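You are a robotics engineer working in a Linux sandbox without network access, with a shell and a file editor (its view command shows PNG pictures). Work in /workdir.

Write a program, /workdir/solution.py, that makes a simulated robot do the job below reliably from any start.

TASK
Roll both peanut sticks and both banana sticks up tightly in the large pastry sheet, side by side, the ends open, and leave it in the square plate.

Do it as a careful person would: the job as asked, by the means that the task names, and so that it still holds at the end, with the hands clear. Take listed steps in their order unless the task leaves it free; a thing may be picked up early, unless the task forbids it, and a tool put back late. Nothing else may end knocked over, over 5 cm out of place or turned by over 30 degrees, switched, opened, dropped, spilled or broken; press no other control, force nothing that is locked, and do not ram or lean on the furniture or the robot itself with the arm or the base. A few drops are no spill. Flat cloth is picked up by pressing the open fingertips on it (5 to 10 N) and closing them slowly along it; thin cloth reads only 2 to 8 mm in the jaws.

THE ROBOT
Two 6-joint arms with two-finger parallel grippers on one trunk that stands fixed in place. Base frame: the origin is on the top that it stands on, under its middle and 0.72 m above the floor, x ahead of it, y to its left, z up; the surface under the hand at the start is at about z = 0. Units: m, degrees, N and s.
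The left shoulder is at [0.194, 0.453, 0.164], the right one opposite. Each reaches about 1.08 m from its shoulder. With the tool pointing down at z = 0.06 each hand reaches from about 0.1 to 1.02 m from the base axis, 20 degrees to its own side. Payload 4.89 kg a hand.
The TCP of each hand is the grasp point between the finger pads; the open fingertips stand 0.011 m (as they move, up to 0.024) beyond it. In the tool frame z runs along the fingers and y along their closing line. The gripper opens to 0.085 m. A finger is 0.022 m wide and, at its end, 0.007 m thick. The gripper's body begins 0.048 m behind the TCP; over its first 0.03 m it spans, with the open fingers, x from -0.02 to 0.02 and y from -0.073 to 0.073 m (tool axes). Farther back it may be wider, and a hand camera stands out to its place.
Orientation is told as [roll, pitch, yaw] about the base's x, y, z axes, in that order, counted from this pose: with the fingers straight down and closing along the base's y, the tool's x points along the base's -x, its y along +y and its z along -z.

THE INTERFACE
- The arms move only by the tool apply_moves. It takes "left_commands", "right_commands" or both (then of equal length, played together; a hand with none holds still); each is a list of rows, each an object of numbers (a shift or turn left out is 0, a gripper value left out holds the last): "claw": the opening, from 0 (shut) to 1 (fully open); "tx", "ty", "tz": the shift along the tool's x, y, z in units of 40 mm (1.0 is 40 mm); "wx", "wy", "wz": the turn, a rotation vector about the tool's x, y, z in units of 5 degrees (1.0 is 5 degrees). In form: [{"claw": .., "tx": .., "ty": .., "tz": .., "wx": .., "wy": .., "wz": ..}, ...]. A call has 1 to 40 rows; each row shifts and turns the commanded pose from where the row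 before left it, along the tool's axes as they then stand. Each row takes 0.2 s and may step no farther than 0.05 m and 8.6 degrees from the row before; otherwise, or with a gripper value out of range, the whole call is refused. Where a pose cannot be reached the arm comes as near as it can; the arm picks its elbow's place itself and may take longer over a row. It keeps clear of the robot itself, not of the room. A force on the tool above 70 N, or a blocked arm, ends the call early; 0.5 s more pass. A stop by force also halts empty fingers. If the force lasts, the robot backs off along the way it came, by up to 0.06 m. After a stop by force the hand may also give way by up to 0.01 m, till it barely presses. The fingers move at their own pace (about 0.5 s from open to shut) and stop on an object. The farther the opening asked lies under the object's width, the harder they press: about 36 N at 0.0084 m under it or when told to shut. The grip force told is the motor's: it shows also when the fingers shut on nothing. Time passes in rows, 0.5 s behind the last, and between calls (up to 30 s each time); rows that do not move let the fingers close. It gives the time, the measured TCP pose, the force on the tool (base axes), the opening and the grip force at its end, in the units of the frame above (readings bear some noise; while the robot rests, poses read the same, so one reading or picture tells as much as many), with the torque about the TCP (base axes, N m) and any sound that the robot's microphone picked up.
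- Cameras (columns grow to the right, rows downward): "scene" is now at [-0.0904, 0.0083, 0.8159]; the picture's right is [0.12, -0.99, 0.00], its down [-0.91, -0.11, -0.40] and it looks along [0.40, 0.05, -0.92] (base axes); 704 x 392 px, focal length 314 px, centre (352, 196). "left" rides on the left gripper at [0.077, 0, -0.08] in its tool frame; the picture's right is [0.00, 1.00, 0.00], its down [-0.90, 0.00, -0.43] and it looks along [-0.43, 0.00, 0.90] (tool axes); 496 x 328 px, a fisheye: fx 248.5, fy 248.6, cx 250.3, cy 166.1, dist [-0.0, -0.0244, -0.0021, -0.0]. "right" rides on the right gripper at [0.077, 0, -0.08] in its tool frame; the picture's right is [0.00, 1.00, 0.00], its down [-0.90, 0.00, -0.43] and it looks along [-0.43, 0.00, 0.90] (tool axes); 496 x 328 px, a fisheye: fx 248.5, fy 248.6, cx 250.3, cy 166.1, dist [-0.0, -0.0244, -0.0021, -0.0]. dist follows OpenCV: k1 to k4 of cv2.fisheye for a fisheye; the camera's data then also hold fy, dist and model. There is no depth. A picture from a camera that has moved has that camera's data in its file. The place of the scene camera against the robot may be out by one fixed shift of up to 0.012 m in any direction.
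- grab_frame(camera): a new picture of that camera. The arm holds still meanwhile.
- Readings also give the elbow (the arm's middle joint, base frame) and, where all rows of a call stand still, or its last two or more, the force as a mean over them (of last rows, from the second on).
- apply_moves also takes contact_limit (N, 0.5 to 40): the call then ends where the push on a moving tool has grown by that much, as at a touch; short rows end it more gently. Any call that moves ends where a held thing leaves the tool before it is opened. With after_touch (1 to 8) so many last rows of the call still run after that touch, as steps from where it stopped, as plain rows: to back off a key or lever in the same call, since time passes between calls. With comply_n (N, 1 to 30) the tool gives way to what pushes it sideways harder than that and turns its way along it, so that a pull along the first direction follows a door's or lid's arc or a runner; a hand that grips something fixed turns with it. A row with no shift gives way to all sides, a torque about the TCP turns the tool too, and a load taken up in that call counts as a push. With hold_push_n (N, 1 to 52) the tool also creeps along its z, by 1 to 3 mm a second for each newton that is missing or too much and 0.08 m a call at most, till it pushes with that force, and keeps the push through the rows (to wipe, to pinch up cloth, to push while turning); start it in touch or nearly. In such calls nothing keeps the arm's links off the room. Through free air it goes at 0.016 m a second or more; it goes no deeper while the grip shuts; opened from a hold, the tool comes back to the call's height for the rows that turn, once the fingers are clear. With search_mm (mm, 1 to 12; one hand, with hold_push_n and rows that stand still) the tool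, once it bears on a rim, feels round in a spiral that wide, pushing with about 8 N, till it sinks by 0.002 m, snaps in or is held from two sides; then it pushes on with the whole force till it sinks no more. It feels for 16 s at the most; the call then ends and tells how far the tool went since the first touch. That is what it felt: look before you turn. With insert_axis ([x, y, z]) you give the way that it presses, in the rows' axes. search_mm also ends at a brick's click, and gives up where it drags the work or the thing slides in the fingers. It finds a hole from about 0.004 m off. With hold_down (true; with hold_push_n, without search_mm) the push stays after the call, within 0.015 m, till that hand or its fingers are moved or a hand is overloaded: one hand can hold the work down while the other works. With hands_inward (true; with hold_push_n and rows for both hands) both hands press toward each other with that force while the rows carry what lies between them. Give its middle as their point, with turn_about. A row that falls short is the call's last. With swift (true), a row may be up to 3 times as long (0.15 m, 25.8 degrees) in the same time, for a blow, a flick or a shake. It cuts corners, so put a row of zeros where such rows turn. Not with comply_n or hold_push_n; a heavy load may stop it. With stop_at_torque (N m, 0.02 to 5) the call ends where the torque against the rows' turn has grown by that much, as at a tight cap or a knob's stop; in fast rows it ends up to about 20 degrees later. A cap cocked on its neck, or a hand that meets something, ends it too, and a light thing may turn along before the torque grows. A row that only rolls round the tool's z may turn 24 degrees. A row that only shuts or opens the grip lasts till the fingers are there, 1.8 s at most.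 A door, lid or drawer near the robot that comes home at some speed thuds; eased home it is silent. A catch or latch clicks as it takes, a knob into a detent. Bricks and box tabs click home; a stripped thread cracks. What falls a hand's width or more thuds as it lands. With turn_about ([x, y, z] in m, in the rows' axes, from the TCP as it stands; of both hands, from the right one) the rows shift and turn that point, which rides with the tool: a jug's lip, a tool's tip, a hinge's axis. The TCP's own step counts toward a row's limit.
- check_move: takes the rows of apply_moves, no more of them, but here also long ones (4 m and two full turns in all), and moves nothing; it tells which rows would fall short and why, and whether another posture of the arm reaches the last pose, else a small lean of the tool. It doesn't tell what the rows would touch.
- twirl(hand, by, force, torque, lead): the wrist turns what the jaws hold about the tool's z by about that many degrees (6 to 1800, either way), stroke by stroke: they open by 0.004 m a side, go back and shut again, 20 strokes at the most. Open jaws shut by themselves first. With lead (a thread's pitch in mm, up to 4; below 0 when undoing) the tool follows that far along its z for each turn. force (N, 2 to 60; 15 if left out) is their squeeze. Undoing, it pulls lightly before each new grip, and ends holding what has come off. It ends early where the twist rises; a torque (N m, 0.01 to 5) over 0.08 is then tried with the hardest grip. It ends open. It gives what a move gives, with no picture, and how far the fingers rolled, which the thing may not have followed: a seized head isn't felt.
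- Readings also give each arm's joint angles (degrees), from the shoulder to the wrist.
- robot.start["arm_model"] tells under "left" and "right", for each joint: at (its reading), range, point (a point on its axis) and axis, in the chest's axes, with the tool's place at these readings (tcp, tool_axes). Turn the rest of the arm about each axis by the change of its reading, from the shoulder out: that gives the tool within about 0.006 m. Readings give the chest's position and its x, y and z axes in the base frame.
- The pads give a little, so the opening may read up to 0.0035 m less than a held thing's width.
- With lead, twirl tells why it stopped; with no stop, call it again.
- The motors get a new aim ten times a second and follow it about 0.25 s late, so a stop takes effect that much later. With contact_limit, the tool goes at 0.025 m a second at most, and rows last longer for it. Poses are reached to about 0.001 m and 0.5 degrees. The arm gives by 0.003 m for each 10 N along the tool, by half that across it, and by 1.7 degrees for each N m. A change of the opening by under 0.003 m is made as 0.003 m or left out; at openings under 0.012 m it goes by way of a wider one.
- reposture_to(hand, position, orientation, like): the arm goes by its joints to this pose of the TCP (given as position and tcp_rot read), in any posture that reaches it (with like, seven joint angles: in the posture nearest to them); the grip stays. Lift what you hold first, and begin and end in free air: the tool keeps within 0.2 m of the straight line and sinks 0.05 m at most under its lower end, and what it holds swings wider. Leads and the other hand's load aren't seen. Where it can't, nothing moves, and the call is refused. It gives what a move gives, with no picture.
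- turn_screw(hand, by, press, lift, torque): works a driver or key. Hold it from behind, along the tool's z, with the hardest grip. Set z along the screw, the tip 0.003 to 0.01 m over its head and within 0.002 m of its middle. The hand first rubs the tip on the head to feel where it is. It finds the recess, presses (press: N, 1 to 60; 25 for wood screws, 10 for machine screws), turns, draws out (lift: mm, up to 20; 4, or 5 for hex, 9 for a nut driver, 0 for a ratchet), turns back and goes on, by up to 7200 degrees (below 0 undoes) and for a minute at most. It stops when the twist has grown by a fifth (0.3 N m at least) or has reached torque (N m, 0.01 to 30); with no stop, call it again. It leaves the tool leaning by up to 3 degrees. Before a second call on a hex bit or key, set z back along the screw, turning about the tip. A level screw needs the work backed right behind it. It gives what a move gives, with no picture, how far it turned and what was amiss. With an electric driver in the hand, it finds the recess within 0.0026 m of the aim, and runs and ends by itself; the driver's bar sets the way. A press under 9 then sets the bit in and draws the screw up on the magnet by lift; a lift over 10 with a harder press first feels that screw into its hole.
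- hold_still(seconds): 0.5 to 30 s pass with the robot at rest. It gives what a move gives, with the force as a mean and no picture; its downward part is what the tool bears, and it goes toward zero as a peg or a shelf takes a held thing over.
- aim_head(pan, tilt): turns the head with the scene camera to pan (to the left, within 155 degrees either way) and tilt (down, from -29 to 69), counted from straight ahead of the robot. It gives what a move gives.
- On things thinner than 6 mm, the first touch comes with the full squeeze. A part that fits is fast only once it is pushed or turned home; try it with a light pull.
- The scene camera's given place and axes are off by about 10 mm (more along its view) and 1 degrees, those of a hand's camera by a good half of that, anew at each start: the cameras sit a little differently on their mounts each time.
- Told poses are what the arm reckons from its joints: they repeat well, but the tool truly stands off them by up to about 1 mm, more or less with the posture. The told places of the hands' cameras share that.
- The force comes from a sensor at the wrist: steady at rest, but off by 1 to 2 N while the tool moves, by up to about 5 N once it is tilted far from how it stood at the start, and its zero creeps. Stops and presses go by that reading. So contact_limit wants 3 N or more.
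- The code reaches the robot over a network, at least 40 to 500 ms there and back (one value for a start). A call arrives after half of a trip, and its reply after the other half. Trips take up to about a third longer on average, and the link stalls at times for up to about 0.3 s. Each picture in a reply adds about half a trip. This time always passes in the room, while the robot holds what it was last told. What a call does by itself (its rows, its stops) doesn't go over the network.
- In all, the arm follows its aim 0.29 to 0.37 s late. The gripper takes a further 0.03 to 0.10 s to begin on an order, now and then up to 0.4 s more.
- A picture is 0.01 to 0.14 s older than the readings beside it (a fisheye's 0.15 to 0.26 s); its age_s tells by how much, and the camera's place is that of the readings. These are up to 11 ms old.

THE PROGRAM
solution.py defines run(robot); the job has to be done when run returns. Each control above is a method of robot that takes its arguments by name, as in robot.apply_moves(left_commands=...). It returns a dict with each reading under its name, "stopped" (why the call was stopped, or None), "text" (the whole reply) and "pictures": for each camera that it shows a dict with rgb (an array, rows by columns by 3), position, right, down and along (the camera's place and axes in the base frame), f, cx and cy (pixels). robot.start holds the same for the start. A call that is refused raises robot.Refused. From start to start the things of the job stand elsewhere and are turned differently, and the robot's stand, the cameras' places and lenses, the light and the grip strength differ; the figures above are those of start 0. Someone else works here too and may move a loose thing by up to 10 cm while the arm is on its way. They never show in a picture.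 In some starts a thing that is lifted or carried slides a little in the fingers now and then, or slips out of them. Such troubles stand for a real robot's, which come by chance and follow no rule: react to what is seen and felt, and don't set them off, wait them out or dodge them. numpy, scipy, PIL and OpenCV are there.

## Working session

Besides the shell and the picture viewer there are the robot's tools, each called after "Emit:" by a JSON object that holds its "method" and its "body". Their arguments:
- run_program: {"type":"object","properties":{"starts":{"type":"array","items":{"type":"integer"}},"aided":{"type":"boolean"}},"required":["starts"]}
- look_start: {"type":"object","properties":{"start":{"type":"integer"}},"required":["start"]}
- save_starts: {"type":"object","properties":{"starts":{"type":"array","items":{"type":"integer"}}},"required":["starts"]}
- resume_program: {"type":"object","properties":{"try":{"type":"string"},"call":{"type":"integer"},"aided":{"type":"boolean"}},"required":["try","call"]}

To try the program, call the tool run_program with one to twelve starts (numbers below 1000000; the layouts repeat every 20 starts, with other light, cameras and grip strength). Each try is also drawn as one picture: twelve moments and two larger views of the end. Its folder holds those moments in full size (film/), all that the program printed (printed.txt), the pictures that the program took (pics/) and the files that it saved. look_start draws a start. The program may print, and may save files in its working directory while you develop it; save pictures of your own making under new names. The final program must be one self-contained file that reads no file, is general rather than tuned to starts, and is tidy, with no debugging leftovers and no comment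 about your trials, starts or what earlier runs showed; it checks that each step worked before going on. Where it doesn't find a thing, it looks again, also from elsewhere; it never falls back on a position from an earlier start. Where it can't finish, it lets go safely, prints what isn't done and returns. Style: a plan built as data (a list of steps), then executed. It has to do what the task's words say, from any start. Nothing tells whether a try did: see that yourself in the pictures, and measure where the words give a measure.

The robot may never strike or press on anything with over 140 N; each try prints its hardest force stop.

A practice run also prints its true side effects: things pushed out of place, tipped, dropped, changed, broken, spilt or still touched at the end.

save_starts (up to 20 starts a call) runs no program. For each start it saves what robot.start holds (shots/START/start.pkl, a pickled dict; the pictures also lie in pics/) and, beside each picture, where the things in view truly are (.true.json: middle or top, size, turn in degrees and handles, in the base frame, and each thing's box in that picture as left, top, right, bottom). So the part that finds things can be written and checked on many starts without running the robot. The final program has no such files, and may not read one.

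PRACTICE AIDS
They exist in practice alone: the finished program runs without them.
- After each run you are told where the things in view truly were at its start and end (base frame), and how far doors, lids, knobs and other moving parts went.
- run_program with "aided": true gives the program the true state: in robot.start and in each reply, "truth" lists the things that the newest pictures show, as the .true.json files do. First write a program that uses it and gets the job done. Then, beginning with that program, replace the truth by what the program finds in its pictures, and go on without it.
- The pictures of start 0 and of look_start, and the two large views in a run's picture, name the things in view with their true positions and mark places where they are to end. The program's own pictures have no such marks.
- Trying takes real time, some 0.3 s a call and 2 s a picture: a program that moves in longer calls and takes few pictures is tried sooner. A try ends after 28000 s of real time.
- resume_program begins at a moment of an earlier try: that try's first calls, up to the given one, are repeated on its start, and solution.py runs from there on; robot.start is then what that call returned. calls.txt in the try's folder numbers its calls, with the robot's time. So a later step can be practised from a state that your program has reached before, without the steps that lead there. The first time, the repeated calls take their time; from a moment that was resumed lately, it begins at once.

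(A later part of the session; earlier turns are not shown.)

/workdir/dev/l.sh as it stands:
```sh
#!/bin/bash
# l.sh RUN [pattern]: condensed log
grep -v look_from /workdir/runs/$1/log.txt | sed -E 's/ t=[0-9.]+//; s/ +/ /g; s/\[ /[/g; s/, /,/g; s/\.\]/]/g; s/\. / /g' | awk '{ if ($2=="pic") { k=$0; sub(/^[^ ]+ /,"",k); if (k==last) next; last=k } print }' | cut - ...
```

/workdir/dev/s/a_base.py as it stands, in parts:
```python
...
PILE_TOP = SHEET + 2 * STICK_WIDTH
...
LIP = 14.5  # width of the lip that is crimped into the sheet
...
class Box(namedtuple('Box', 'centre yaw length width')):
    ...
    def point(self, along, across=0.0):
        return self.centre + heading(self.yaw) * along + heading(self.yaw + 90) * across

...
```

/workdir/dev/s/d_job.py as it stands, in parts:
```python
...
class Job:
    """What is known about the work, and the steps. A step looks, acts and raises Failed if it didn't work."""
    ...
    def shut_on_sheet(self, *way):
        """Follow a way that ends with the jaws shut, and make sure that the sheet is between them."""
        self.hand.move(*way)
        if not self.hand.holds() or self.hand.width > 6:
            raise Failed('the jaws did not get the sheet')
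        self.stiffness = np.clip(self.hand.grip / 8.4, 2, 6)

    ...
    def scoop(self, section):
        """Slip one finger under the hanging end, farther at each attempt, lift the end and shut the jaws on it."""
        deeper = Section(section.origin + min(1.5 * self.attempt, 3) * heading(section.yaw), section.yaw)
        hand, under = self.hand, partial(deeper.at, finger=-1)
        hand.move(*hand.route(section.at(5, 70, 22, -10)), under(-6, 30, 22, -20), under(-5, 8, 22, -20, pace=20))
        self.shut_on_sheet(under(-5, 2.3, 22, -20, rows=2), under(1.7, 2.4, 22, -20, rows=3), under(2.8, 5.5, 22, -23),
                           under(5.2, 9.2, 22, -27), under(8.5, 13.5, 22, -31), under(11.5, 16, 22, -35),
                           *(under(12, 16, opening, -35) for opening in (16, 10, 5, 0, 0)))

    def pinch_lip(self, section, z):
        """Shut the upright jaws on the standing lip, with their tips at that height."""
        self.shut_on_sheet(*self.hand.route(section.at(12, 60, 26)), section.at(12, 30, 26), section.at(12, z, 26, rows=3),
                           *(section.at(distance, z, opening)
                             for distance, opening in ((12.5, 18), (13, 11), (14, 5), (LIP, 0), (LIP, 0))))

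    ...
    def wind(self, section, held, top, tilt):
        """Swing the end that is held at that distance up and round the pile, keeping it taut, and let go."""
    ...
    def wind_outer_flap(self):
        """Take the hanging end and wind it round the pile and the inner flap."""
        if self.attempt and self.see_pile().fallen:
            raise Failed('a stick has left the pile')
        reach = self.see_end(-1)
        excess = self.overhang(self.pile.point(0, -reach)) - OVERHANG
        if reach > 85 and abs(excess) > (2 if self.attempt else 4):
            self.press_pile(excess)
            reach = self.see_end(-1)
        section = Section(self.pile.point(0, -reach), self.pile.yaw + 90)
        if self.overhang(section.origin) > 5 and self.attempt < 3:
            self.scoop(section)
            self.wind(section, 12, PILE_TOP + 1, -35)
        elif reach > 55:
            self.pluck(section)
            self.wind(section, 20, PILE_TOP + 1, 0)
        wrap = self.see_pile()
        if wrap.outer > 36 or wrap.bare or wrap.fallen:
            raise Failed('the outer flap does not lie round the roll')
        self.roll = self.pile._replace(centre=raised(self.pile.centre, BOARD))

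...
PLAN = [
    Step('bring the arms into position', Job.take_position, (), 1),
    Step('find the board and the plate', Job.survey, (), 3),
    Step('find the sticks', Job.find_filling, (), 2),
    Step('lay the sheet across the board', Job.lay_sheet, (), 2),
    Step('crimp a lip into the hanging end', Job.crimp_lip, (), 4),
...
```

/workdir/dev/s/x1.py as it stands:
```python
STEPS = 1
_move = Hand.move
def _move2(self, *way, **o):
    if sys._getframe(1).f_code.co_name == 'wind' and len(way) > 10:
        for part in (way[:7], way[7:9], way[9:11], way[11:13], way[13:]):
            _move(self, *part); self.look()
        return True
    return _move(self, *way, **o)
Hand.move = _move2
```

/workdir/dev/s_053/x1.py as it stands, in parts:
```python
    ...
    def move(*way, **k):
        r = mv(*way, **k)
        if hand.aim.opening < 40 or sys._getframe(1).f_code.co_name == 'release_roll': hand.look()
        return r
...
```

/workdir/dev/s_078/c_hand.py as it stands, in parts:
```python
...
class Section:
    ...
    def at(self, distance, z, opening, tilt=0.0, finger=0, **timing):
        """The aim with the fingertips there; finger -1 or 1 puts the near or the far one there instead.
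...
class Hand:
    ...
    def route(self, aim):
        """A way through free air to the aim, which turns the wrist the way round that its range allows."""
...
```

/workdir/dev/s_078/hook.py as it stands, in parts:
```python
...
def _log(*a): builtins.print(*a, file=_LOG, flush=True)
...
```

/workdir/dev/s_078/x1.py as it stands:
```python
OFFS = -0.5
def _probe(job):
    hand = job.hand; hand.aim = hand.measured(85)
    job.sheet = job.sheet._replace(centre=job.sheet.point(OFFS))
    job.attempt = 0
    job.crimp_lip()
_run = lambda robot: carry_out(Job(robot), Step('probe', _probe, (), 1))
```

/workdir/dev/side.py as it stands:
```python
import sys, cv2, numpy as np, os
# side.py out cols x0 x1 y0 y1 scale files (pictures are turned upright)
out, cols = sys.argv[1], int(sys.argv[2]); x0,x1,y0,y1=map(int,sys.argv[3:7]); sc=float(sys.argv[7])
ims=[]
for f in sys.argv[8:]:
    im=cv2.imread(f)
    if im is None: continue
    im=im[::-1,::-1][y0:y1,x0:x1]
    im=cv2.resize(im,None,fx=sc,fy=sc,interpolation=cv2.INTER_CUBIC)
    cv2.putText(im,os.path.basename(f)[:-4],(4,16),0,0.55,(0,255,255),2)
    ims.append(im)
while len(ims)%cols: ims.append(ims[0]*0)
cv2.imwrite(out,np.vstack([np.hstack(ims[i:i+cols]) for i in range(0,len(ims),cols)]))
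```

Emit:
{"method": "resume_program", "body": {"try": "078_start901", "call": 30, "aided": true}}

```text
start 901: the program ran to its end; ended at 73 s after 7 calls; force stops 0; side effects: none; picture: runs/079_start901/film.png
truly, at the start (base frame, m): plate top [0.48, -0.151, 0.004], turned 90.0 degrees; large pastry sheet middle [0.267, 0.051, 0.008], its own corners [[0.166, 0.111, 0.008], [0.17, -0.014, 0.008], [0.368, -0.009, 0.008], [0.364, 0.116, 0.008]], 100% lying open; peanut stick middle [0.243, 0.344, 0.012], turned 0.0 degrees; peanut stick middle [0.243, 0.303, 0.012], turned 0.0 degrees; banana stick middle [0.243, 0.262, 0.012], turned 0.0 degrees; banana stick middle [0.243, 0.221, 0.012], turned 0.0 degrees; wide bowl middle [0.462, 0.073, 0.041], turned 90.0 degrees; pastry wrapper middle [0.483, 0.06, 0.011], its own corners [[0.51, 0.041, 0.022], [0.496, 0.085, 0.009], [0.455, 0.077, 0.008], [0.466, 0.039, 0.01]], 100% lying open; pastry wrapper middle [0.466, 0.053, 0.009], its own corners [[0.494, 0.036, 0.015], [0.487, 0.075, 0.008], [0.439, 0.069, 0.005], [0.443, 0.031, 0.01]], 100% lying open; pastry wrapper middle [0.462, 0.064, 0.01], its own corners [[0.491, 0.054, 0.012], [0.475, 0.09, 0.008], [0.436, 0.077, 0.006], [0.453, 0.034, 0.01]], 100% lying open; pastry wrapper middle [0.469, 0.066, 0.01], its own corners [[0.505, 0.062, 0.014], [0.477, 0.097, 0.006], [0.435, 0.071, 0.006], [0.457, 0.034, 0.01]], 100% lying open; pastry wrapper middle [0.475, 0.049, 0.008], its own corners [[0.499, 0.033, 0.019], [0.501, 0.071, 0.006], [0.445, 0.065, 0.005], [0.454, 0.028, 0.01]], 100% lying open; pastry wrapper middle [0.48, 0.066, 0.009], its own corners [[0.514, 0.048, 0.023], [0.493, 0.091, 0.008], [0.448, 0.084,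 0.006], [0.462, 0.042, 0.008]], 100% lying open; pastry wrapper middle [0.464, 0.044, 0.006], its own corners [[0.485, 0.035, 0.007], [0.466, 0.072, 0.004], [0.442, 0.052, 0.004], [0.461, 0.019, 0.019]], 100% lying open; pastry wrapper middle [0.462, 0.068, 0.009], its own corners [[0.487, 0.051, 0.011], [0.484, 0.094, 0.006], [0.439, 0.082, 0.006], [0.437, 0.043, 0.006]], 100% lying open; pastry wrapper middle [0.484, 0.073, 0.008], its own corners [[0.517, 0.057, 0.022], [0.499, 0.096, 0.011], [0.452, 0.088, 0.006], [0.464, 0.049, 0.008]], 100% lying open
truly, at the end (base frame, m): plate top [0.48, -0.151, 0.004], turned 90.0 degrees; large pastry sheet middle [0.264, 0.035, 0.009], its own corners [[0.196, -0.057, 0.021], [0.317, -0.065, 0.021], [0.334, 0.129, 0.008], [0.21, 0.139, 0.008]], 100% lying open; peanut stick middle [0.243, 0.344, 0.012], turned 0.0 degrees; peanut stick middle [0.243, 0.303, 0.012], turned 0.0 degrees; banana stick middle [0.243, 0.262, 0.012], turned 0.0 degrees; banana stick middle [0.243, 0.221, 0.012], turned 0.0 degrees; rolling board middle [0.267, 0.051, 0.004], turned -89.0 degrees; wide bowl middle [0.462, 0.073, 0.041], turned 90.0 degrees; pastry wrapper middle [0.462, 0.064, 0.01], its own corners [[0.491, 0.054, 0.012], [0.475, 0.09, 0.008], [0.436, 0.077, 0.006], [0.453, 0.034, 0.01]], 100% lying open; pastry wrapper middle [0.469, 0.066, 0.01], its own corners [[0.505, 0.062, 0.014], [0.477, 0.097, 0.006], [0.435, 0.071, 0.006], [0.457, 0.034, 0.01]], 100% lying open; pastry wrapper middle [0.475, 0.049, 0.008], its own corners [[0.499, 0.033, 0.019], [0.501, 0.071, 0.006], [0.445, 0.065, 0.005], [0.454, 0.028, 0.01]], 100% lying open; pastry wrapper middle [0.483, 0.06, 0.011], its own corners [[0.51, 0.041, 0.022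], [0.496, 0.085, 0.009], [0.455, 0.077, 0.008], [0.466, 0.039, 0.01]], 100% lying open; pastry wrapper middle [0.48, 0.066, 0.009], its own corners [[0.514, 0.048, 0.023], [0.493, 0.091, 0.008], [0.448, 0.084, 0.006], [0.462, 0.042, 0.008]], 100% lying open; pastry wrapper middle [0.481, 0.077, 0.007], its own corners [[0.516, 0.066, 0.02], [0.495, 0.106, 0.012], [0.445, 0.085, 0.005], [0.463, 0.05, 0.008]], 100% lying open; pastry wrapper middle [0.484, 0.073, 0.008], its own corners [[0.517, 0.057, 0.022], [0.499, 0.096, 0.011], [0.452, 0.088, 0.006], [0.464, 0.049, 0.008]], 100% lying open; pastry wrapper middle [0.498, 0.088, 0.01], its own corners [[0.517, 0.068, 0.02], [0.508, 0.111, 0.027], [0.481, 0.107, 0.004], [0.481, 0.062, 0.004]], 93% lying open
The roll lies in the plate.
```

Emit:
{"method": "resume_program", "body": {"try": "078_start909", "call": 115, "aided": true}}

```text
start 909: the program ran to its end; ended at 198 s after 36 calls; force stops 0; side effects: none; picture: runs/080_start909/film.png
truly, at the start (base frame, m): plate top [0.48, -0.201, 0.004], turned 90.0 degrees; large pastry sheet middle [0.235, -0.003, 0.008], its own corners [[0.135, 0.058, 0.008], [0.136, -0.067, 0.008], [0.334, -0.065, 0.008], [0.333, 0.06, 0.008]], 100% lying open; peanut stick middle [0.237, 0.283, 0.012], turned 4.0 degrees; peanut stick middle [0.24, 0.243, 0.012], turned 4.0 degrees; banana stick middle [0.243, 0.202, 0.012], turned 4.0 degrees; banana stick middle [0.246, 0.161, 0.012], turned 4.0 degrees; wide bowl middle [0.462, 0.023, 0.041], turned 90.0 degrees; peanut roll middle [0.538, -0.141, 0.011], turned 126.0 degrees; pastry wrapper middle [0.483, 0.01, 0.011], its own corners [[0.51, -0.009, 0.022], [0.496, 0.035, 0.009],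 [0.455, 0.027, 0.008], [0.466, -0.011, 0.01]], 100% lying open; peanut roll middle [0.53, -0.147, 0.009], turned 123.0 degrees; pastry wrapper middle [0.475, -0.001, 0.008], its own corners [[0.499, -0.017, 0.019], [0.501, 0.021, 0.006], [0.445, 0.015, 0.005], [0.454, -0.022, 0.01]], 100% lying open; pastry wrapper middle [0.48, 0.016, 0.009], its own corners [[0.514, -0.002, 0.023], [0.493, 0.041, 0.008], [0.448, 0.034, 0.006], [0.462, -0.008, 0.008]], 100% lying open; pastry wrapper middle [0.498, 0.038, 0.01], its own corners [[0.517, 0.018, 0.02], [0.508, 0.061, 0.027], [0.481, 0.057, 0.004], [0.481, 0.012, 0.004]], 93% lying open; peanut roll middle [0.521, -0.154, 0.009], turned 123.0 degrees; peanut roll middle [0.619, 0.031, 0.009], turned 106.0 degrees; pastry wrapper middle [0.484, 0.023, 0.008], its own corners [[0.517, 0.007, 0.022], [0.499, 0.046, 0.011], [0.452, 0.038, 0.006], [0.464, -0.001, 0.008]], 100% lying open
truly, at the end (base frame, m): plate top [0.48, -0.201, 0.004], turned 90.0 degrees; large pastry sheet middle [0.234, 0.014, 0.018], its own corners [[0.292, 0.075, 0.026], [0.171, 0.074, 0.022], [0.174, 0.032, 0.013], [0.293, 0.028, 0.009]], 54% lying open; banana stick middle [0.234, 0.052, 0.018], turned -2.0 degrees; rolling board middle [0.235, -0.003, 0.004], turned -90.0 degrees; wide bowl middle [0.462, 0.023, 0.041], turned 90.0 degrees; pastry wrapper middle [0.469, 0.016, 0.01], its own corners [[0.505, 0.012, 0.014], [0.477, 0.047, 0.006], [0.435, 0.021, 0.006], [0.457, -0.016, 0.01]], 100% lying open; filling tray middle [0.242, 0.222, 0.006], turned -86.0 degrees; pastry wrapper middle [0.48, 0.016, 0.009], its own corners [[0.514, -0.002, 0.023], [0.493, 0.041, 0.008], [0.448, 0.034, 0.006], [0.462, -0.008, 0.008]], 100% lying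 open; pastry wrapper middle [0.483, 0.01, 0.011], its own corners [[0.51, -0.009, 0.022], [0.496, 0.035, 0.009], [0.455, 0.027, 0.008], [0.466, -0.011, 0.01]], 100% lying open; pastry wrapper middle [0.481, 0.027, 0.007], its own corners [[0.516, 0.016, 0.02], [0.495, 0.056, 0.012], [0.445, 0.035, 0.005], [0.463, 0.0, 0.008]], 100% lying open; pastry wrapper middle [0.484, 0.023, 0.008], its own corners [[0.517, 0.007, 0.022], [0.499, 0.046, 0.011], [0.452, 0.038, 0.006], [0.464, -0.001, 0.008]], 100% lying open; pastry wrapper middle [0.498, 0.038, 0.01], its own corners [[0.517, 0.018, 0.02], [0.508, 0.061, 0.027], [0.481, 0.057, 0.004], [0.481, 0.012, 0.004]], 93% lying open; ribbed bowl middle [0.47, 0.179, 0.041], turned 90.0 degrees; square plate middle [0.48, -0.201, 0.018], turned 90.0 degrees; peanut roll middle [0.514, -0.165, 0.009], turned 123.0 degrees; peanut roll middle [0.521, -0.154, 0.009], turned 123.0 degrees
Could not wind the outer flap round them: the outer flap does not lie round the roll.
Could not wind the outer flap round them: a stick has left the pile.
Could not wind the outer flap round them: a stick has left the pile.
Could not wind the outer flap round them: a stick has left the pile.
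Not done: wind the outer flap round them.
```

```bash
cd /workdir; dev/l.sh 079_start901 220; dev/l.sh 080_start909 220 | head -24; R=runs/080_start909; python3 dev/side.py /tmp/a.png 3 60 440 60 328 1.35 $(ls $R/v*.png | head -7 | tail -6)
```

```text
== crimp a lip into the hanging end call 30
[31] _move2 l7 p=[256 -67.3 34.1] r=[19.9,-0.1,-4.5] F=[-0.6,0.7,-0.7] w=22.3 g=0.0 
[32] _move2 l14 p=[256.1 -66 36.4] r=[35.4,0.4,-4.4] F=[-0.6,0.9,-1.9] w=1.6 g=25.1 
[33] _move2 l11 p=[257.8 -48.6 33.6] r=[0.1,0.4,-4.5] F=[0.2,1.2,3.1] w=1.6 g=25.0 
[34] _move2 l7 p=[258 -48.4 84.7] r=[0.1,0.4,-4.5] F=[0.4,1.1,-0.5] w=26.5 g=0.0 
[36] _move2 l5 p=[279.5 20.3 173.5] r=[0.1,0.3,1.7] F=[-0.2,0.5,0.2] w=85.1 g=0.1 
[37] pic [[196,-57,21],[317,-65,21],[334,129,8],[210,139,8]] p[243 344 12]y0 p[243 303 12]y0 b[243 262 12]y0 b[243 221 12]y0
 seen the sheet [B(266.5,50.3,8 y1.5 204.9x200.6) B(265.0,37.7,8 y85.8 193.2x124.5) True False]
!! The roll lies in the plate.
== wind the outer flap round them call 115
[117] _move2 l4 p=[247.4 -76.7 149.1] r=[0.0,-0.4,1.2] F=[-0.1,0.5,0.0] w=85.2 g=0.0 
[118] pic [[294,-28,35],[174,-30,36],[173,-114,8],[298,-113,8]] p[234 0 17]y1 p[234 -16 17]y1 b[235 1 33]y1 b[234 -16 33]y1
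 seen the sheet's end 105.23
[119] _move2 l6 p=[236.4 -115.4 35 ] r=[20.0,-0.2,1.2] F=[-1.5,-0.6,1.1] w=21.6 g=0.0 
[120] _move2 l14 p=[236.1 -114.4 36.4] r=[34.8,-0.2,1.1] F=[-0.9,0.3,0.5] w=1.5 g=37.8 
[121] check<wind left hand would fall short: row 12,13 (row 12: the arm would meet the robot's body; short by 0.01 m and 8.0 degrees; another post
[122] check<wind left hand would fall short: row 12 (row 12: the arm would meet the robot's body; short by 0.011 m and 8.0 degrees; another posture
[123] check<wind left hand would fall short: row 11 (row 11: the arm would meet the robot's body; short by 0.005 m and 3.0 degrees; no clear postur
[125] _move2 l7 p=[233.5 -25.7 110.3] r=[-0.2,-0.2,1.2] F=[-0.9,0.2,0.6] w=1.5 g=37.5 
[126] pic [[292,59,35],[176,47,39],[179,-48,100],[292,-39,101]] p[234 6 18]y1/49 p[234 -12 18]y1/43 b[234 42 18]y-1/164 b[234 -3 32]y1/48
[127] _move2 l2 p=[233.6 -2.7 108.9] r=[-9.5,-0.3,1.3] F=[-0.3,-0.9,-0.3] w=1.5 g=37.4 
[128] pic [[292,75,26],[171,74,22],[173,-14,95],[293,-13,100]] p[234 6 18]y1/48 p[234 -12 18]y1/43 b[234 52 18]y-2/135 b[234 -3 32]y1/48
[129] _move2 l2 p=[233.2 15.2 98.6] r=[-19.4,-0.2,1.4] F=[-0.3,-0.2,-0.6] w=1.5 g=37.8 
[130] pic [[292,75,26],[171,74,22],[174,1,90],[293,11,91]] p[234 6 18]y1/48 p[234 -12 18]y1/43 b[234 52 18]y-2/135 b[234 -3 32]y1/48
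[131] _move2 l2 p=[232.7 29.2 83.1] r=[-29.2,-0.3,1.4] F=[0.4,-1.1,-1.4] w=1.5 g=38.3 
[132] pic [[292,75,26],[171,74,22],[173,18,78],[292,31,74]] p[234 6 18]y1/48 p[234 -12 18]y1/43 b[234 52 18]y-2/135 b[234 -3 32]y1/48
[133] _move2 l2 p=[232.8 37 65.5] r=[-39.1,-0.2,1.1] F=[-0.2,-0.3,-0.9] w=1.5 g=37.8 
[134] pic [[292,75,26],[171,74,22],[173,27,61],[289,40,48]] p[234 6 18]y1/48 p[234 -12 18]y1/43 b[234 52 18]y-2/135 b[234 -3 32]y1/48
[135] _move2 l8 p=[232.8 34.4 88.6] r=[-0.3,-0.3,0.9] F=[-0.2,0.2,-0.2] w=40.5 g=0.1 
[137] _move2 l4 p=[245.6 -6.8 149.1] r=[0.0,-0.1,1.0] F=[-1.0,-0.1,0.2] w=85.2 g=0.1 
[138] pic [[292,75,26],[171,74,22],[174,32,13],[293,28,9]] p[234 6 18]y1/48 p[234 -12 18]y1/43 b[234 52 18]y-2/135 b[234 -3 32]y1/48
 seen the pastry [18.55 75.64 False True]
!! Could not wind the outer flap round them: the outer flap does not lie round the roll.
```

View /tmp/a.png

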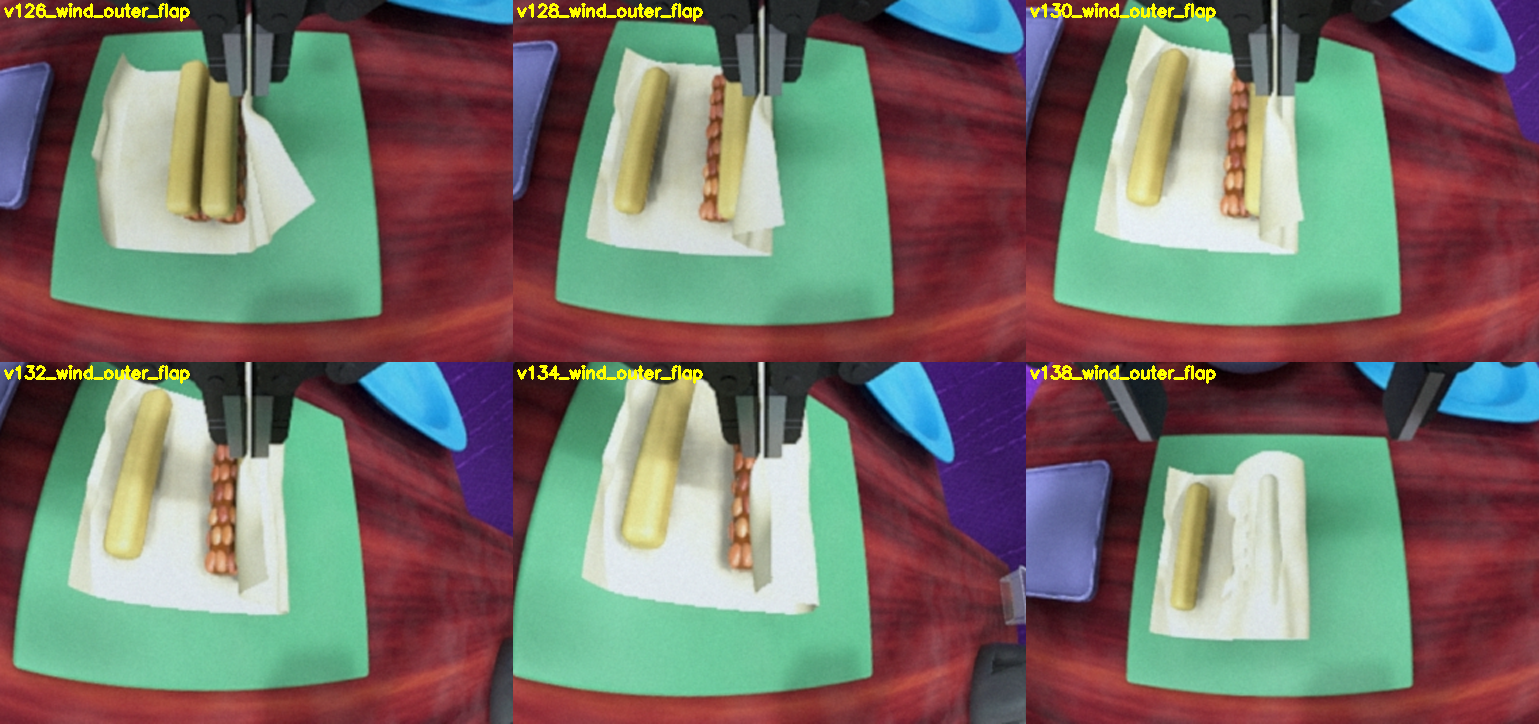

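```bash
cd /workdir; python3 - <<'E'
p='/workdir/dev/s/d_job.py'; s=open(p).read()
old=s[s.index("        hand.move(*hand.route(section.at(5, 70, 22, -10))"):s.index("    def pinch_lip(")]
new='''        hand.move(*hand.route(section.at(5, 70, 24, -10)), under(-8, 30, 24, -20), under(-7, 8, 24, -20, pace=20))
        self.shut_on_sheet(under(-7, 2.3, 24, -20, rows=2), under(1.7, 2.4, 24, -20, rows=4), under(2.8, 5.5, 24, -23),
                           under(5.2, 9.2, 24, -27), under(8.5, 13.5, 24, -31), under(11.5, 16, 24, -35),
                           *(under(12, 16, opening, -35) for opening in (18, 12, 6, 0, 0)))

'''
s=s.replace(old,new)
s=s.replace("self.wind(section, 12, PILE_TOP + 1, -35)","self.wind(section, LIP + 1, PILE_TOP + 1, -35)")
open(p,'w').write(s)
E
cat > dev/s/x2.py <<'E'
import os
def _count():
    try:
        n = len(os.listdir('/workdir/runs')); _log('runs', n, os.getcwd()); return n
    except Exception as e:
        _log('no', e, os.getcwd()); return 0
_n = _count()
_crimp = Job.crimp_lip
def crimp_lip(job):
    if not job.attempt: job.sheet = job.sheet._replace(centre=job.sheet.point(2.0 if job.robot.start.get('truth') else -2.5))
    _crimp(job)
PLAN[4] = PLAN[4]._replace(action=crimp_lip)
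E
python3 dev/r.py 078_start901:30,078_start909:115 x1.py x2.py
```

```text
1355 ../../solution.py
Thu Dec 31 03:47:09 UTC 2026
('crimp a lip into the hanging end', 30) [279.8, 21.4, 173.1, 55.9]
('wind the outer flap round them', 115) [245.5, -6.9, 149.1, 169.6]
```

Emit:
{"method": "resume_program", "body": {"try": "078_start909", "call": 115, "aided": true}}

```text
start 909: the program ran to its end; ended at 188 s after 23 calls; force stops 0; side effects: none; picture: runs/081_start909/film.png
truly, at the start (base frame, m): plate top [0.48, -0.201, 0.004], turned 90.0 degrees; large pastry sheet middle [0.235, -0.003, 0.008], its own corners [[0.135, 0.058, 0.008], [0.136, -0.067, 0.008], [0.334, -0.065, 0.008], [0.333, 0.06, 0.008]], 100% lying open; peanut stick middle [0.237, 0.283, 0.012], turned 4.0 degrees; peanut stick middle [0.24, 0.243, 0.012], turned 4.0 degrees; banana stick middle [0.243, 0.202, 0.012], turned 4.0 degrees; banana stick middle [0.246, 0.161, 0.012], turned 4.0 degrees; wide bowl middle [0.462, 0.023, 0.041], turned 90.0 degrees; peanut roll middle [0.538, -0.141, 0.011], turned 126.0 degrees; pastry wrapper middle [0.483, 0.01, 0.011], its own corners [[0.51, -0.009, 0.022], [0.496, 0.035, 0.009], [0.455, 0.027, 0.008], [0.466, -0.011, 0.01]], 100% lying open; peanut roll middle [0.53, -0.147, 0.009], turned 123.0 degrees; pastry wrapper middle [0.475, -0.001, 0.008], its own corners [[0.499, -0.017, 0.019], [0.501, 0.021, 0.006], [0.445, 0.015, 0.005], [0.454, -0.022, 0.01]], 100% lying open; pastry wrapper middle [0.48, 0.016, 0.009], its own corners [[0.514, -0.002, 0.023], [0.493, 0.041, 0.008], [0.448, 0.034, 0.006], [0.462, -0.008, 0.008]], 100% lying open; pastry wrapper middle [0.498, 0.038, 0.01], its own corners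 [[0.517, 0.018, 0.02], [0.508, 0.061, 0.027], [0.481, 0.057, 0.004], [0.481, 0.012, 0.004]], 93% lying open; peanut roll middle [0.521, -0.154, 0.009], turned 123.0 degrees; peanut roll middle [0.619, 0.031, 0.009], turned 106.0 degrees; pastry wrapper middle [0.484, 0.023, 0.008], its own corners [[0.517, 0.007, 0.022], [0.499, 0.046, 0.011], [0.452, 0.038, 0.006], [0.464, -0.001, 0.008]], 100% lying open
truly, at the end (base frame, m): plate top [0.48, -0.201, 0.004], turned 90.0 degrees; large pastry sheet middle [0.234, -0.006, 0.03], its own corners [[0.294, -0.026, 0.038], [0.173, -0.027, 0.039], [0.171, 0.02, 0.033], [0.294, 0.023, 0.031]], 29% lying open; rolling board middle [0.235, -0.003, 0.004], turned -90.0 degrees; wide bowl middle [0.462, 0.023, 0.041], turned 90.0 degrees; pastry wrapper middle [0.469, 0.016, 0.01], its own corners [[0.505, 0.012, 0.014], [0.477, 0.047, 0.006], [0.435, 0.021, 0.006], [0.457, -0.016, 0.01]], 100% lying open; filling tray middle [0.242, 0.222, 0.006], turned -86.0 degrees; pastry wrapper middle [0.48, 0.016, 0.009], its own corners [[0.514, -0.002, 0.023], [0.493, 0.041, 0.008], [0.448, 0.034, 0.006], [0.462, -0.008, 0.008]], 100% lying open; pastry wrapper middle [0.483, 0.01, 0.011], its own corners [[0.51, -0.009, 0.022], [0.496, 0.035, 0.009], [0.455, 0.027, 0.008], [0.466, -0.011, 0.01]], 100% lying open; pastry wrapper middle [0.481, 0.027, 0.007], its own corners [[0.516, 0.016, 0.02], [0.495, 0.056, 0.012], [0.445, 0.035, 0.005], [0.463, 0.0, 0.008]], 100% lying open; pastry wrapper middle [0.484, 0.023, 0.008], its own corners [[0.517, 0.007, 0.022], [0.499, 0.046, 0.011], [0.452, 0.038, 0.006], [0.464, -0.001, 0.008]], 100% lying open; pastry wrapper middle [0.498, 0.038, 0.01], its own corners [[0.517, 0.018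, 0.02], [0.508, 0.061, 0.027], [0.481, 0.057, 0.004], [0.481, 0.012, 0.004]], 93% lying open; ribbed bowl middle [0.47, 0.179, 0.041], turned 90.0 degrees; square plate middle [0.48, -0.201, 0.018], turned 90.0 degrees; peanut roll middle [0.514, -0.165, 0.009], turned 123.0 degrees; peanut roll middle [0.521, -0.154, 0.009], turned 123.0 degrees; peanut roll middle [0.53, -0.147, 0.009], turned 123.0 degrees
The roll lies in the plate.
```

Emit:
{"method": "resume_program", "body": {"try": "078_start901", "call": 30, "aided": true}}

```text
start 901: the program ran to its end; ended at 73 s after 7 calls; force stops 0; side effects: none; picture: runs/082_start901/film.png
truly, at the start (base frame, m): plate top [0.48, -0.151, 0.004], turned 90.0 degrees; large pastry sheet middle [0.267, 0.051, 0.008], its own corners [[0.166, 0.111, 0.008], [0.17, -0.014, 0.008], [0.368, -0.009, 0.008], [0.364, 0.116, 0.008]], 100% lying open; peanut stick middle [0.243, 0.344, 0.012], turned 0.0 degrees; peanut stick middle [0.243, 0.303, 0.012], turned 0.0 degrees; banana stick middle [0.243, 0.262, 0.012], turned 0.0 degrees; banana stick middle [0.243, 0.221, 0.012], turned 0.0 degrees; wide bowl middle [0.462, 0.073, 0.041], turned 90.0 degrees; pastry wrapper middle [0.483, 0.06, 0.011], its own corners [[0.51, 0.041, 0.022], [0.496, 0.085, 0.009], [0.455, 0.077, 0.008], [0.466, 0.039, 0.01]], 100% lying open; pastry wrapper middle [0.466, 0.053, 0.009], its own corners [[0.494, 0.036, 0.015], [0.487, 0.075, 0.008], [0.439, 0.069, 0.005], [0.443, 0.031, 0.01]], 100% lying open; pastry wrapper middle [0.462, 0.064, 0.01], its own corners [[0.491, 0.054, 0.012], [0.475, 0.09, 0.008], [0.436, 0.077, 0.006], [0.453, 0.034, 0.01]], 100% lying open; pastry wrapper middle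 [0.469, 0.066, 0.01], its own corners [[0.505, 0.062, 0.014], [0.477, 0.097, 0.006], [0.435, 0.071, 0.006], [0.457, 0.034, 0.01]], 100% lying open; pastry wrapper middle [0.475, 0.049, 0.008], its own corners [[0.499, 0.033, 0.019], [0.501, 0.071, 0.006], [0.445, 0.065, 0.005], [0.454, 0.028, 0.01]], 100% lying open; pastry wrapper middle [0.48, 0.066, 0.009], its own corners [[0.514, 0.048, 0.023], [0.493, 0.091, 0.008], [0.448, 0.084, 0.006], [0.462, 0.042, 0.008]], 100% lying open; pastry wrapper middle [0.464, 0.044, 0.006], its own corners [[0.485, 0.035, 0.007], [0.466, 0.072, 0.004], [0.442, 0.052, 0.004], [0.461, 0.019, 0.019]], 100% lying open; pastry wrapper middle [0.462, 0.068, 0.009], its own corners [[0.487, 0.051, 0.011], [0.484, 0.094, 0.006], [0.439, 0.082, 0.006], [0.437, 0.043, 0.006]], 100% lying open; pastry wrapper middle [0.484, 0.073, 0.008], its own corners [[0.517, 0.057, 0.022], [0.499, 0.096, 0.011], [0.452, 0.088, 0.006], [0.464, 0.049, 0.008]], 100% lying open
truly, at the end (base frame, m): plate top [0.48, -0.151, 0.004], turned 90.0 degrees; large pastry sheet middle [0.264, 0.036, 0.009], its own corners [[0.197, -0.054, 0.025], [0.316, -0.062, 0.026], [0.334, 0.13, 0.008], [0.21, 0.139, 0.008]], 98% lying open; peanut stick middle [0.243, 0.344, 0.012], turned 0.0 degrees; peanut stick middle [0.243, 0.303, 0.012], turned 0.0 degrees; banana stick middle [0.243, 0.262, 0.012], turned 0.0 degrees; banana stick middle [0.243, 0.221, 0.012], turned 0.0 degrees; rolling board middle [0.267, 0.051, 0.004], turned -89.0 degrees; wide bowl middle [0.462, 0.073, 0.041], turned 90.0 degrees; pastry wrapper middle [0.462, 0.064, 0.01], its own corners [[0.491, 0.054, 0.012], [0.475, 0.09, 0.008], [0.436, 0.077, 0.006], [0.453, 0.034, 0.01]],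 100% lying open; pastry wrapper middle [0.469, 0.066, 0.01], its own corners [[0.505, 0.062, 0.014], [0.477, 0.097, 0.006], [0.435, 0.071, 0.006], [0.457, 0.034, 0.01]], 100% lying open; pastry wrapper middle [0.475, 0.049, 0.008], its own corners [[0.499, 0.033, 0.019], [0.501, 0.071, 0.006], [0.445, 0.065, 0.005], [0.454, 0.028, 0.01]], 100% lying open; pastry wrapper middle [0.483, 0.06, 0.011], its own corners [[0.51, 0.041, 0.022], [0.496, 0.085, 0.009], [0.455, 0.077, 0.008], [0.466, 0.039, 0.01]], 100% lying open; pastry wrapper middle [0.48, 0.066, 0.009], its own corners [[0.514, 0.048, 0.023], [0.493, 0.091, 0.008], [0.448, 0.084, 0.006], [0.462, 0.042, 0.008]], 100% lying open; pastry wrapper middle [0.481, 0.077, 0.007], its own corners [[0.516, 0.066, 0.02], [0.495, 0.106, 0.012], [0.445, 0.085, 0.005], [0.463, 0.05, 0.008]], 100% lying open; pastry wrapper middle [0.484, 0.073, 0.008], its own corners [[0.517, 0.057, 0.022], [0.499, 0.096, 0.011], [0.452, 0.088, 0.006], [0.464, 0.049, 0.008]], 100% lying open; pastry wrapper middle [0.498, 0.088, 0.01], its own corners [[0.517, 0.068, 0.02], [0.508, 0.111, 0.027], [0.481, 0.107, 0.004], [0.481, 0.062, 0.004]], 93% lying open
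The roll lies in the plate.
```

Emit:
{"method": "resume_program", "body": {"try": "078_start901", "call": 30, "aided": false}}

```text
start 901: the program ran to its end; ended at 86 s after 13 calls; force stops 0; side effects: none; picture: runs/083_start901/film.png
truly, at the start (base frame, m): plate top [0.48, -0.151, 0.004], turned 90.0 degrees; large pastry sheet middle [0.267, 0.051, 0.008], its own corners [[0.166, 0.111, 0.008], [0.17, -0.014, 0.008], [0.368, -0.009, 0.008], [0.364, 0.116, 0.008]], 100% lying open; peanut stick middle [0.243, 0.344, 0.012], turned 0.0 degrees; peanut stick middle [0.243, 0.303, 0.012], turned 0.0 degrees; banana stick middle [0.243, 0.262, 0.012], turned 0.0 degrees; banana stick middle [0.243, 0.221, 0.012], turned 0.0 degrees; wide bowl middle [0.462, 0.073, 0.041], turned 90.0 degrees; pastry wrapper middle [0.483, 0.06, 0.011], its own corners [[0.51, 0.041, 0.022], [0.496, 0.085, 0.009], [0.455, 0.077, 0.008], [0.466, 0.039, 0.01]], 100% lying open; pastry wrapper middle [0.466, 0.053, 0.009], its own corners [[0.494, 0.036, 0.015], [0.487, 0.075, 0.008], [0.439, 0.069, 0.005], [0.443, 0.031, 0.01]], 100% lying open; pastry wrapper middle [0.462, 0.064, 0.01], its own corners [[0.491, 0.054, 0.012], [0.475, 0.09, 0.008], [0.436, 0.077, 0.006], [0.453, 0.034, 0.01]], 100% lying open; pastry wrapper middle [0.469, 0.066, 0.01], its own corners [[0.505, 0.062, 0.014], [0.477, 0.097, 0.006], [0.435, 0.071, 0.006], [0.457, 0.034, 0.01]], 100% lying open; pastry wrapper middle [0.475, 0.049, 0.008], its own corners [[0.499, 0.033, 0.019], [0.501, 0.071, 0.006], [0.445, 0.065, 0.005], [0.454, 0.028, 0.01]], 100% lying open; pastry wrapper middle [0.48, 0.066, 0.009], its own corners [[0.514, 0.048, 0.023], [0.493,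 0.091, 0.008], [0.448, 0.084, 0.006], [0.462, 0.042, 0.008]], 100% lying open; pastry wrapper middle [0.464, 0.044, 0.006], its own corners [[0.485, 0.035, 0.007], [0.466, 0.072, 0.004], [0.442, 0.052, 0.004], [0.461, 0.019, 0.019]], 100% lying open; pastry wrapper middle [0.462, 0.068, 0.009], its own corners [[0.487, 0.051, 0.011], [0.484, 0.094, 0.006], [0.439, 0.082, 0.006], [0.437, 0.043, 0.006]], 100% lying open; pastry wrapper middle [0.484, 0.073, 0.008], its own corners [[0.517, 0.057, 0.022], [0.499, 0.096, 0.011], [0.452, 0.088, 0.006], [0.464, 0.049, 0.008]], 100% lying open
truly, at the end (base frame, m): plate top [0.48, -0.151, 0.004], turned 90.0 degrees; large pastry sheet middle [0.264, 0.036, 0.009], its own corners [[0.198, -0.053, 0.027], [0.316, -0.064, 0.024], [0.334, 0.13, 0.008], [0.21, 0.14, 0.008]], 99% lying open; peanut stick middle [0.243, 0.344, 0.012], turned 0.0 degrees; peanut stick middle [0.243, 0.303, 0.012], turned 0.0 degrees; banana stick middle [0.243, 0.262, 0.012], turned 0.0 degrees; banana stick middle [0.243, 0.221, 0.012], turned 0.0 degrees; rolling board middle [0.267, 0.051, 0.004], turned -89.0 degrees; wide bowl middle [0.462, 0.073, 0.041], turned 90.0 degrees; pastry wrapper middle [0.462, 0.064, 0.01], its own corners [[0.491, 0.054, 0.012], [0.475, 0.09, 0.008], [0.436, 0.077, 0.006], [0.453, 0.034, 0.01]], 100% lying open; pastry wrapper middle [0.469, 0.066, 0.01], its own corners [[0.505, 0.062, 0.014], [0.477, 0.097, 0.006], [0.435, 0.071, 0.006], [0.457, 0.034, 0.01]], 100% lying open; pastry wrapper middle [0.475, 0.049, 0.008], its own corners [[0.499, 0.033, 0.019], [0.501, 0.071, 0.006], [0.445, 0.065, 0.005], [0.454, 0.028, 0.01]], 100% lying open; pastry wrapper middle [0.483, 0.06, 0.011], its own corners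 [[0.51, 0.041, 0.022], [0.496, 0.085, 0.009], [0.455, 0.077, 0.008], [0.466, 0.039, 0.01]], 100% lying open; pastry wrapper middle [0.48, 0.066, 0.009], its own corners [[0.514, 0.048, 0.023], [0.493, 0.091, 0.008], [0.448, 0.084, 0.006], [0.462, 0.042, 0.008]], 100% lying open; pastry wrapper middle [0.481, 0.077, 0.007], its own corners [[0.516, 0.066, 0.02], [0.495, 0.106, 0.012], [0.445, 0.085, 0.005], [0.463, 0.05, 0.008]], 100% lying open; pastry wrapper middle [0.484, 0.073, 0.008], its own corners [[0.517, 0.057, 0.022], [0.499, 0.096, 0.011], [0.452, 0.088, 0.006], [0.464, 0.049, 0.008]], 100% lying open; pastry wrapper middle [0.498, 0.088, 0.01], its own corners [[0.517, 0.068, 0.02], [0.508, 0.111, 0.027], [0.481, 0.107, 0.004], [0.481, 0.062, 0.004]], 93% lying open
Could not crimp a lip into the hanging end: the jaws did not get the sheet.
The roll lies in the plate.
```

```bash
cd /workdir; for r in $(ls runs | tail -3); do dev/l.sh $r 200 | grep -v 'check<' | head -22; done
```

```text
runs 216 /workdir/runs/081_start909
== wind the outer flap round them call 115
[117] _move2 l4 p=[247 -77.3 148.5] r=[0.0,-0.4,1.2] F=[-0.7,1.0,0.2] w=85.2 g=0.1 
[118] pic [[294,-28,35],[174,-30,36],[173,-114,8],[298,-113,8]] p[234 -16 17]y1 b[234 -16 33]y1
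 seen the sheet's end 105.03
[119] _move2 l6 p=[236.1 -116.1 34.2] r=[20.0,-0.1,1.2] F=[-1.1,-0.2,1.1] w=23.7 g=0.0 
[120] _move2 l15 p=[236 -114.3 35.8] r=[35.0,-0.4,1.1] F=[-1.8,-0.6,0.5] w=1.2 g=38.3 
[125] _move2 l7 p=[233.7 -25.6 106.5] r=[0.1,-0.3,1.2] F=[-0.7,0.4,0.7] w=1.2 g=38.1 
[126] pic [[294,-28,35],[174,-30,36],[172,-21,85],[294,-14,86]] p[234 -16 17]y1 b[234 -16 33]y1
[127] _move2 l2 p=[233.7 -3.8 105.2] r=[-9.8,-0.3,1.3] F=[-0.3,-0.4,-0.5] w=1.2 g=37.5 
[128] pic [[294,-28,35],[174,-30,36],[173,3,82],[292,8,81]] p[234 -16 17]y1 b[234 -16 33]y1
[129] _move2 l2 p=[233.3 12.8 95.9] r=[-19.6,-0.1,1.3] F=[-0.7,0.2,-0.8] w=1.2 g=37.6 
[130] pic [[294,-27,34],[173,-29,36],[173,16,69],[289,22,65]] p[234 -16 17]y1 b[234 -16 33]y1
[131] _move2 l2 p=[233.1 25.1 81.3] r=[-29.5,-0.3,1.3] F=[-0.2,-0.1,-1.3] w=1.2 g=37.7 
[132] pic [[294,-27,35],[173,-29,37],[174,23,51],[289,27,46]] p[234 -16 17]y1 b[234 -16 33]y1
[133] _move2 l2 p=[232.4 34.4 65.5] r=[-38.8,-0.1,1.1] F=[-0.2,0.1,-1.4] w=1.2 g=37.9 
[134] pic [[294,-26,38],[173,-27,39],[173,24,36],[291,28,35]] p[234 -16 17]y1 b[234 -16 33]y1
[135] _move2 l8 p=[233.3 30.3 89 ] r=[-0.2,0.0,1.2] F=[-0.6,-0.3,0.0] w=40.8 g=0.1 
[137] _move2 l4 p=[246.1 -6.9 148.9] r=[-0.1,0.1,1.3] F=[-1.1,-0.3,0.0] w=85.2 g=0.1 
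[138] pic [[294,-26,38],[173,-27,39],[171,20,33],[294,23,31]] p[234 -16 17]y1 b[234 -16 33]y1
 seen the pastry [23.34 27.98 False False]
!! The roll lies in the plate.
runs 217 /workdir/runs/082_start901
== crimp a lip into the hanging end call 30
[31] _move2 l7 p=[255.6 -65.9 34.9] r=[20.0,0.1,-4.4] F=[-0.6,0.7,-1.0] w=23.7 g=0.0 
[32] _move2 l15 p=[257.1 -63.6 36.1] r=[35.0,0.1,-4.3] F=[-0.2,0.6,-1.5] w=1.6 g=25.0 
[33] _move2 l11 p=[258 -46.7 33.1] r=[-0.1,0.0,-4.3] F=[-0.5,0.8,3.8] w=1.6 g=24.6 
[34] _move2 l7 p=[258.2 -46.6 83.9] r=[-0.1,0.0,-4.3] F=[0.8,0.5,0.1] w=26.5 g=0.0 
[36] _move2 l5 p=[279.9 20.7 172.9] r=[0.1,0.1,1.6] F=[0.3,0.2,0.1] w=85.1 g=0.0 
[37] pic [[197,-54,25],[316,-62,26],[334,130,8],[210,139,8]] p[243 344 12]y0 p[243 303 12]y0 b[243 262 12]y0 b[243 221 12]y0
 seen the sheet [B(266.4,50.8,8 y1.5 204.9x200.6) B(265.0,40.4,8 y85.5 190.3x124.0) True False]
!! The roll lies in the plate.
runs 218 /workdir/runs/083_start901
== crimp a lip into the hanging end call 30
[31] _move2 l7 p=[255.2 -70.1 34.8] r=[20.0,0.1,-4.4] F=[-0.5,0.6,-1.0] w=23.7 g=0.0 
[32] _move2 l15 p=[256.7 -68.7 35.2] r=[35.1,0.2,-4.4] F=[0.3,0.6,-1.9] w=0.0 g=20.3 
!! Could not crimp a lip into the hanging end: the jaws did not get the sheet.
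[33] _move2 l7 p=[256.5 -67.7 110.7] r=[35.0,0.2,-4.4] F=[0.2,1.0,-2.8] w=8.0 g=0.0 
[35] _move2 l7 p=[278.9 21.3 173.7] r=[-0.2,-0.4,1.4] F=[0.5,0.7,-0.2] w=84.9 g=0.0 
[36] pic
 seen the sheet [B(266.7,50.6,8 y1.6 204.9x200.6) B(264.2,35.8,8 y85.4 198.9x124.3) False False]
[37] _move2 l7 p=[255.1 -65.7 34.1] r=[20.3,0.3,-4.4] F=[0.5,0.6,-0.8] w=23.9 g=0.1 
[38] _move2 l15 p=[256.9 -63.9 36 ] r=[34.9,0.0,-4.9] F=[-0.6,0.4,-1.7] w=1.2 g=25.0 
[39] _move2 l11 p=[257.6 -48.3 33.6] r=[-0.3,-0.2,-4.8] F=[-0.5,1.0,3.6] w=1.2 g=25.2 
[40] _move2 l7 p=[257.5 -48.3 84.5] r=[-0.3,-0.3,-4.8] F=[0.0,0.1,-0.1] w=26.5 g=0.0 
[42] _move2 l5 p=[279.6 21.6 173.5] r=[-0.3,-0.1,1.4] F=[-0.2,-0.2,-0.7] w=85.1 g=0.0 
 seen the sheet [B(266.3,50.6,8 y1.5 204.9x200.6) B(264.7,40.0,8 y85.6 190.4x124.5) True False]
!! The roll lies in the plate.
```

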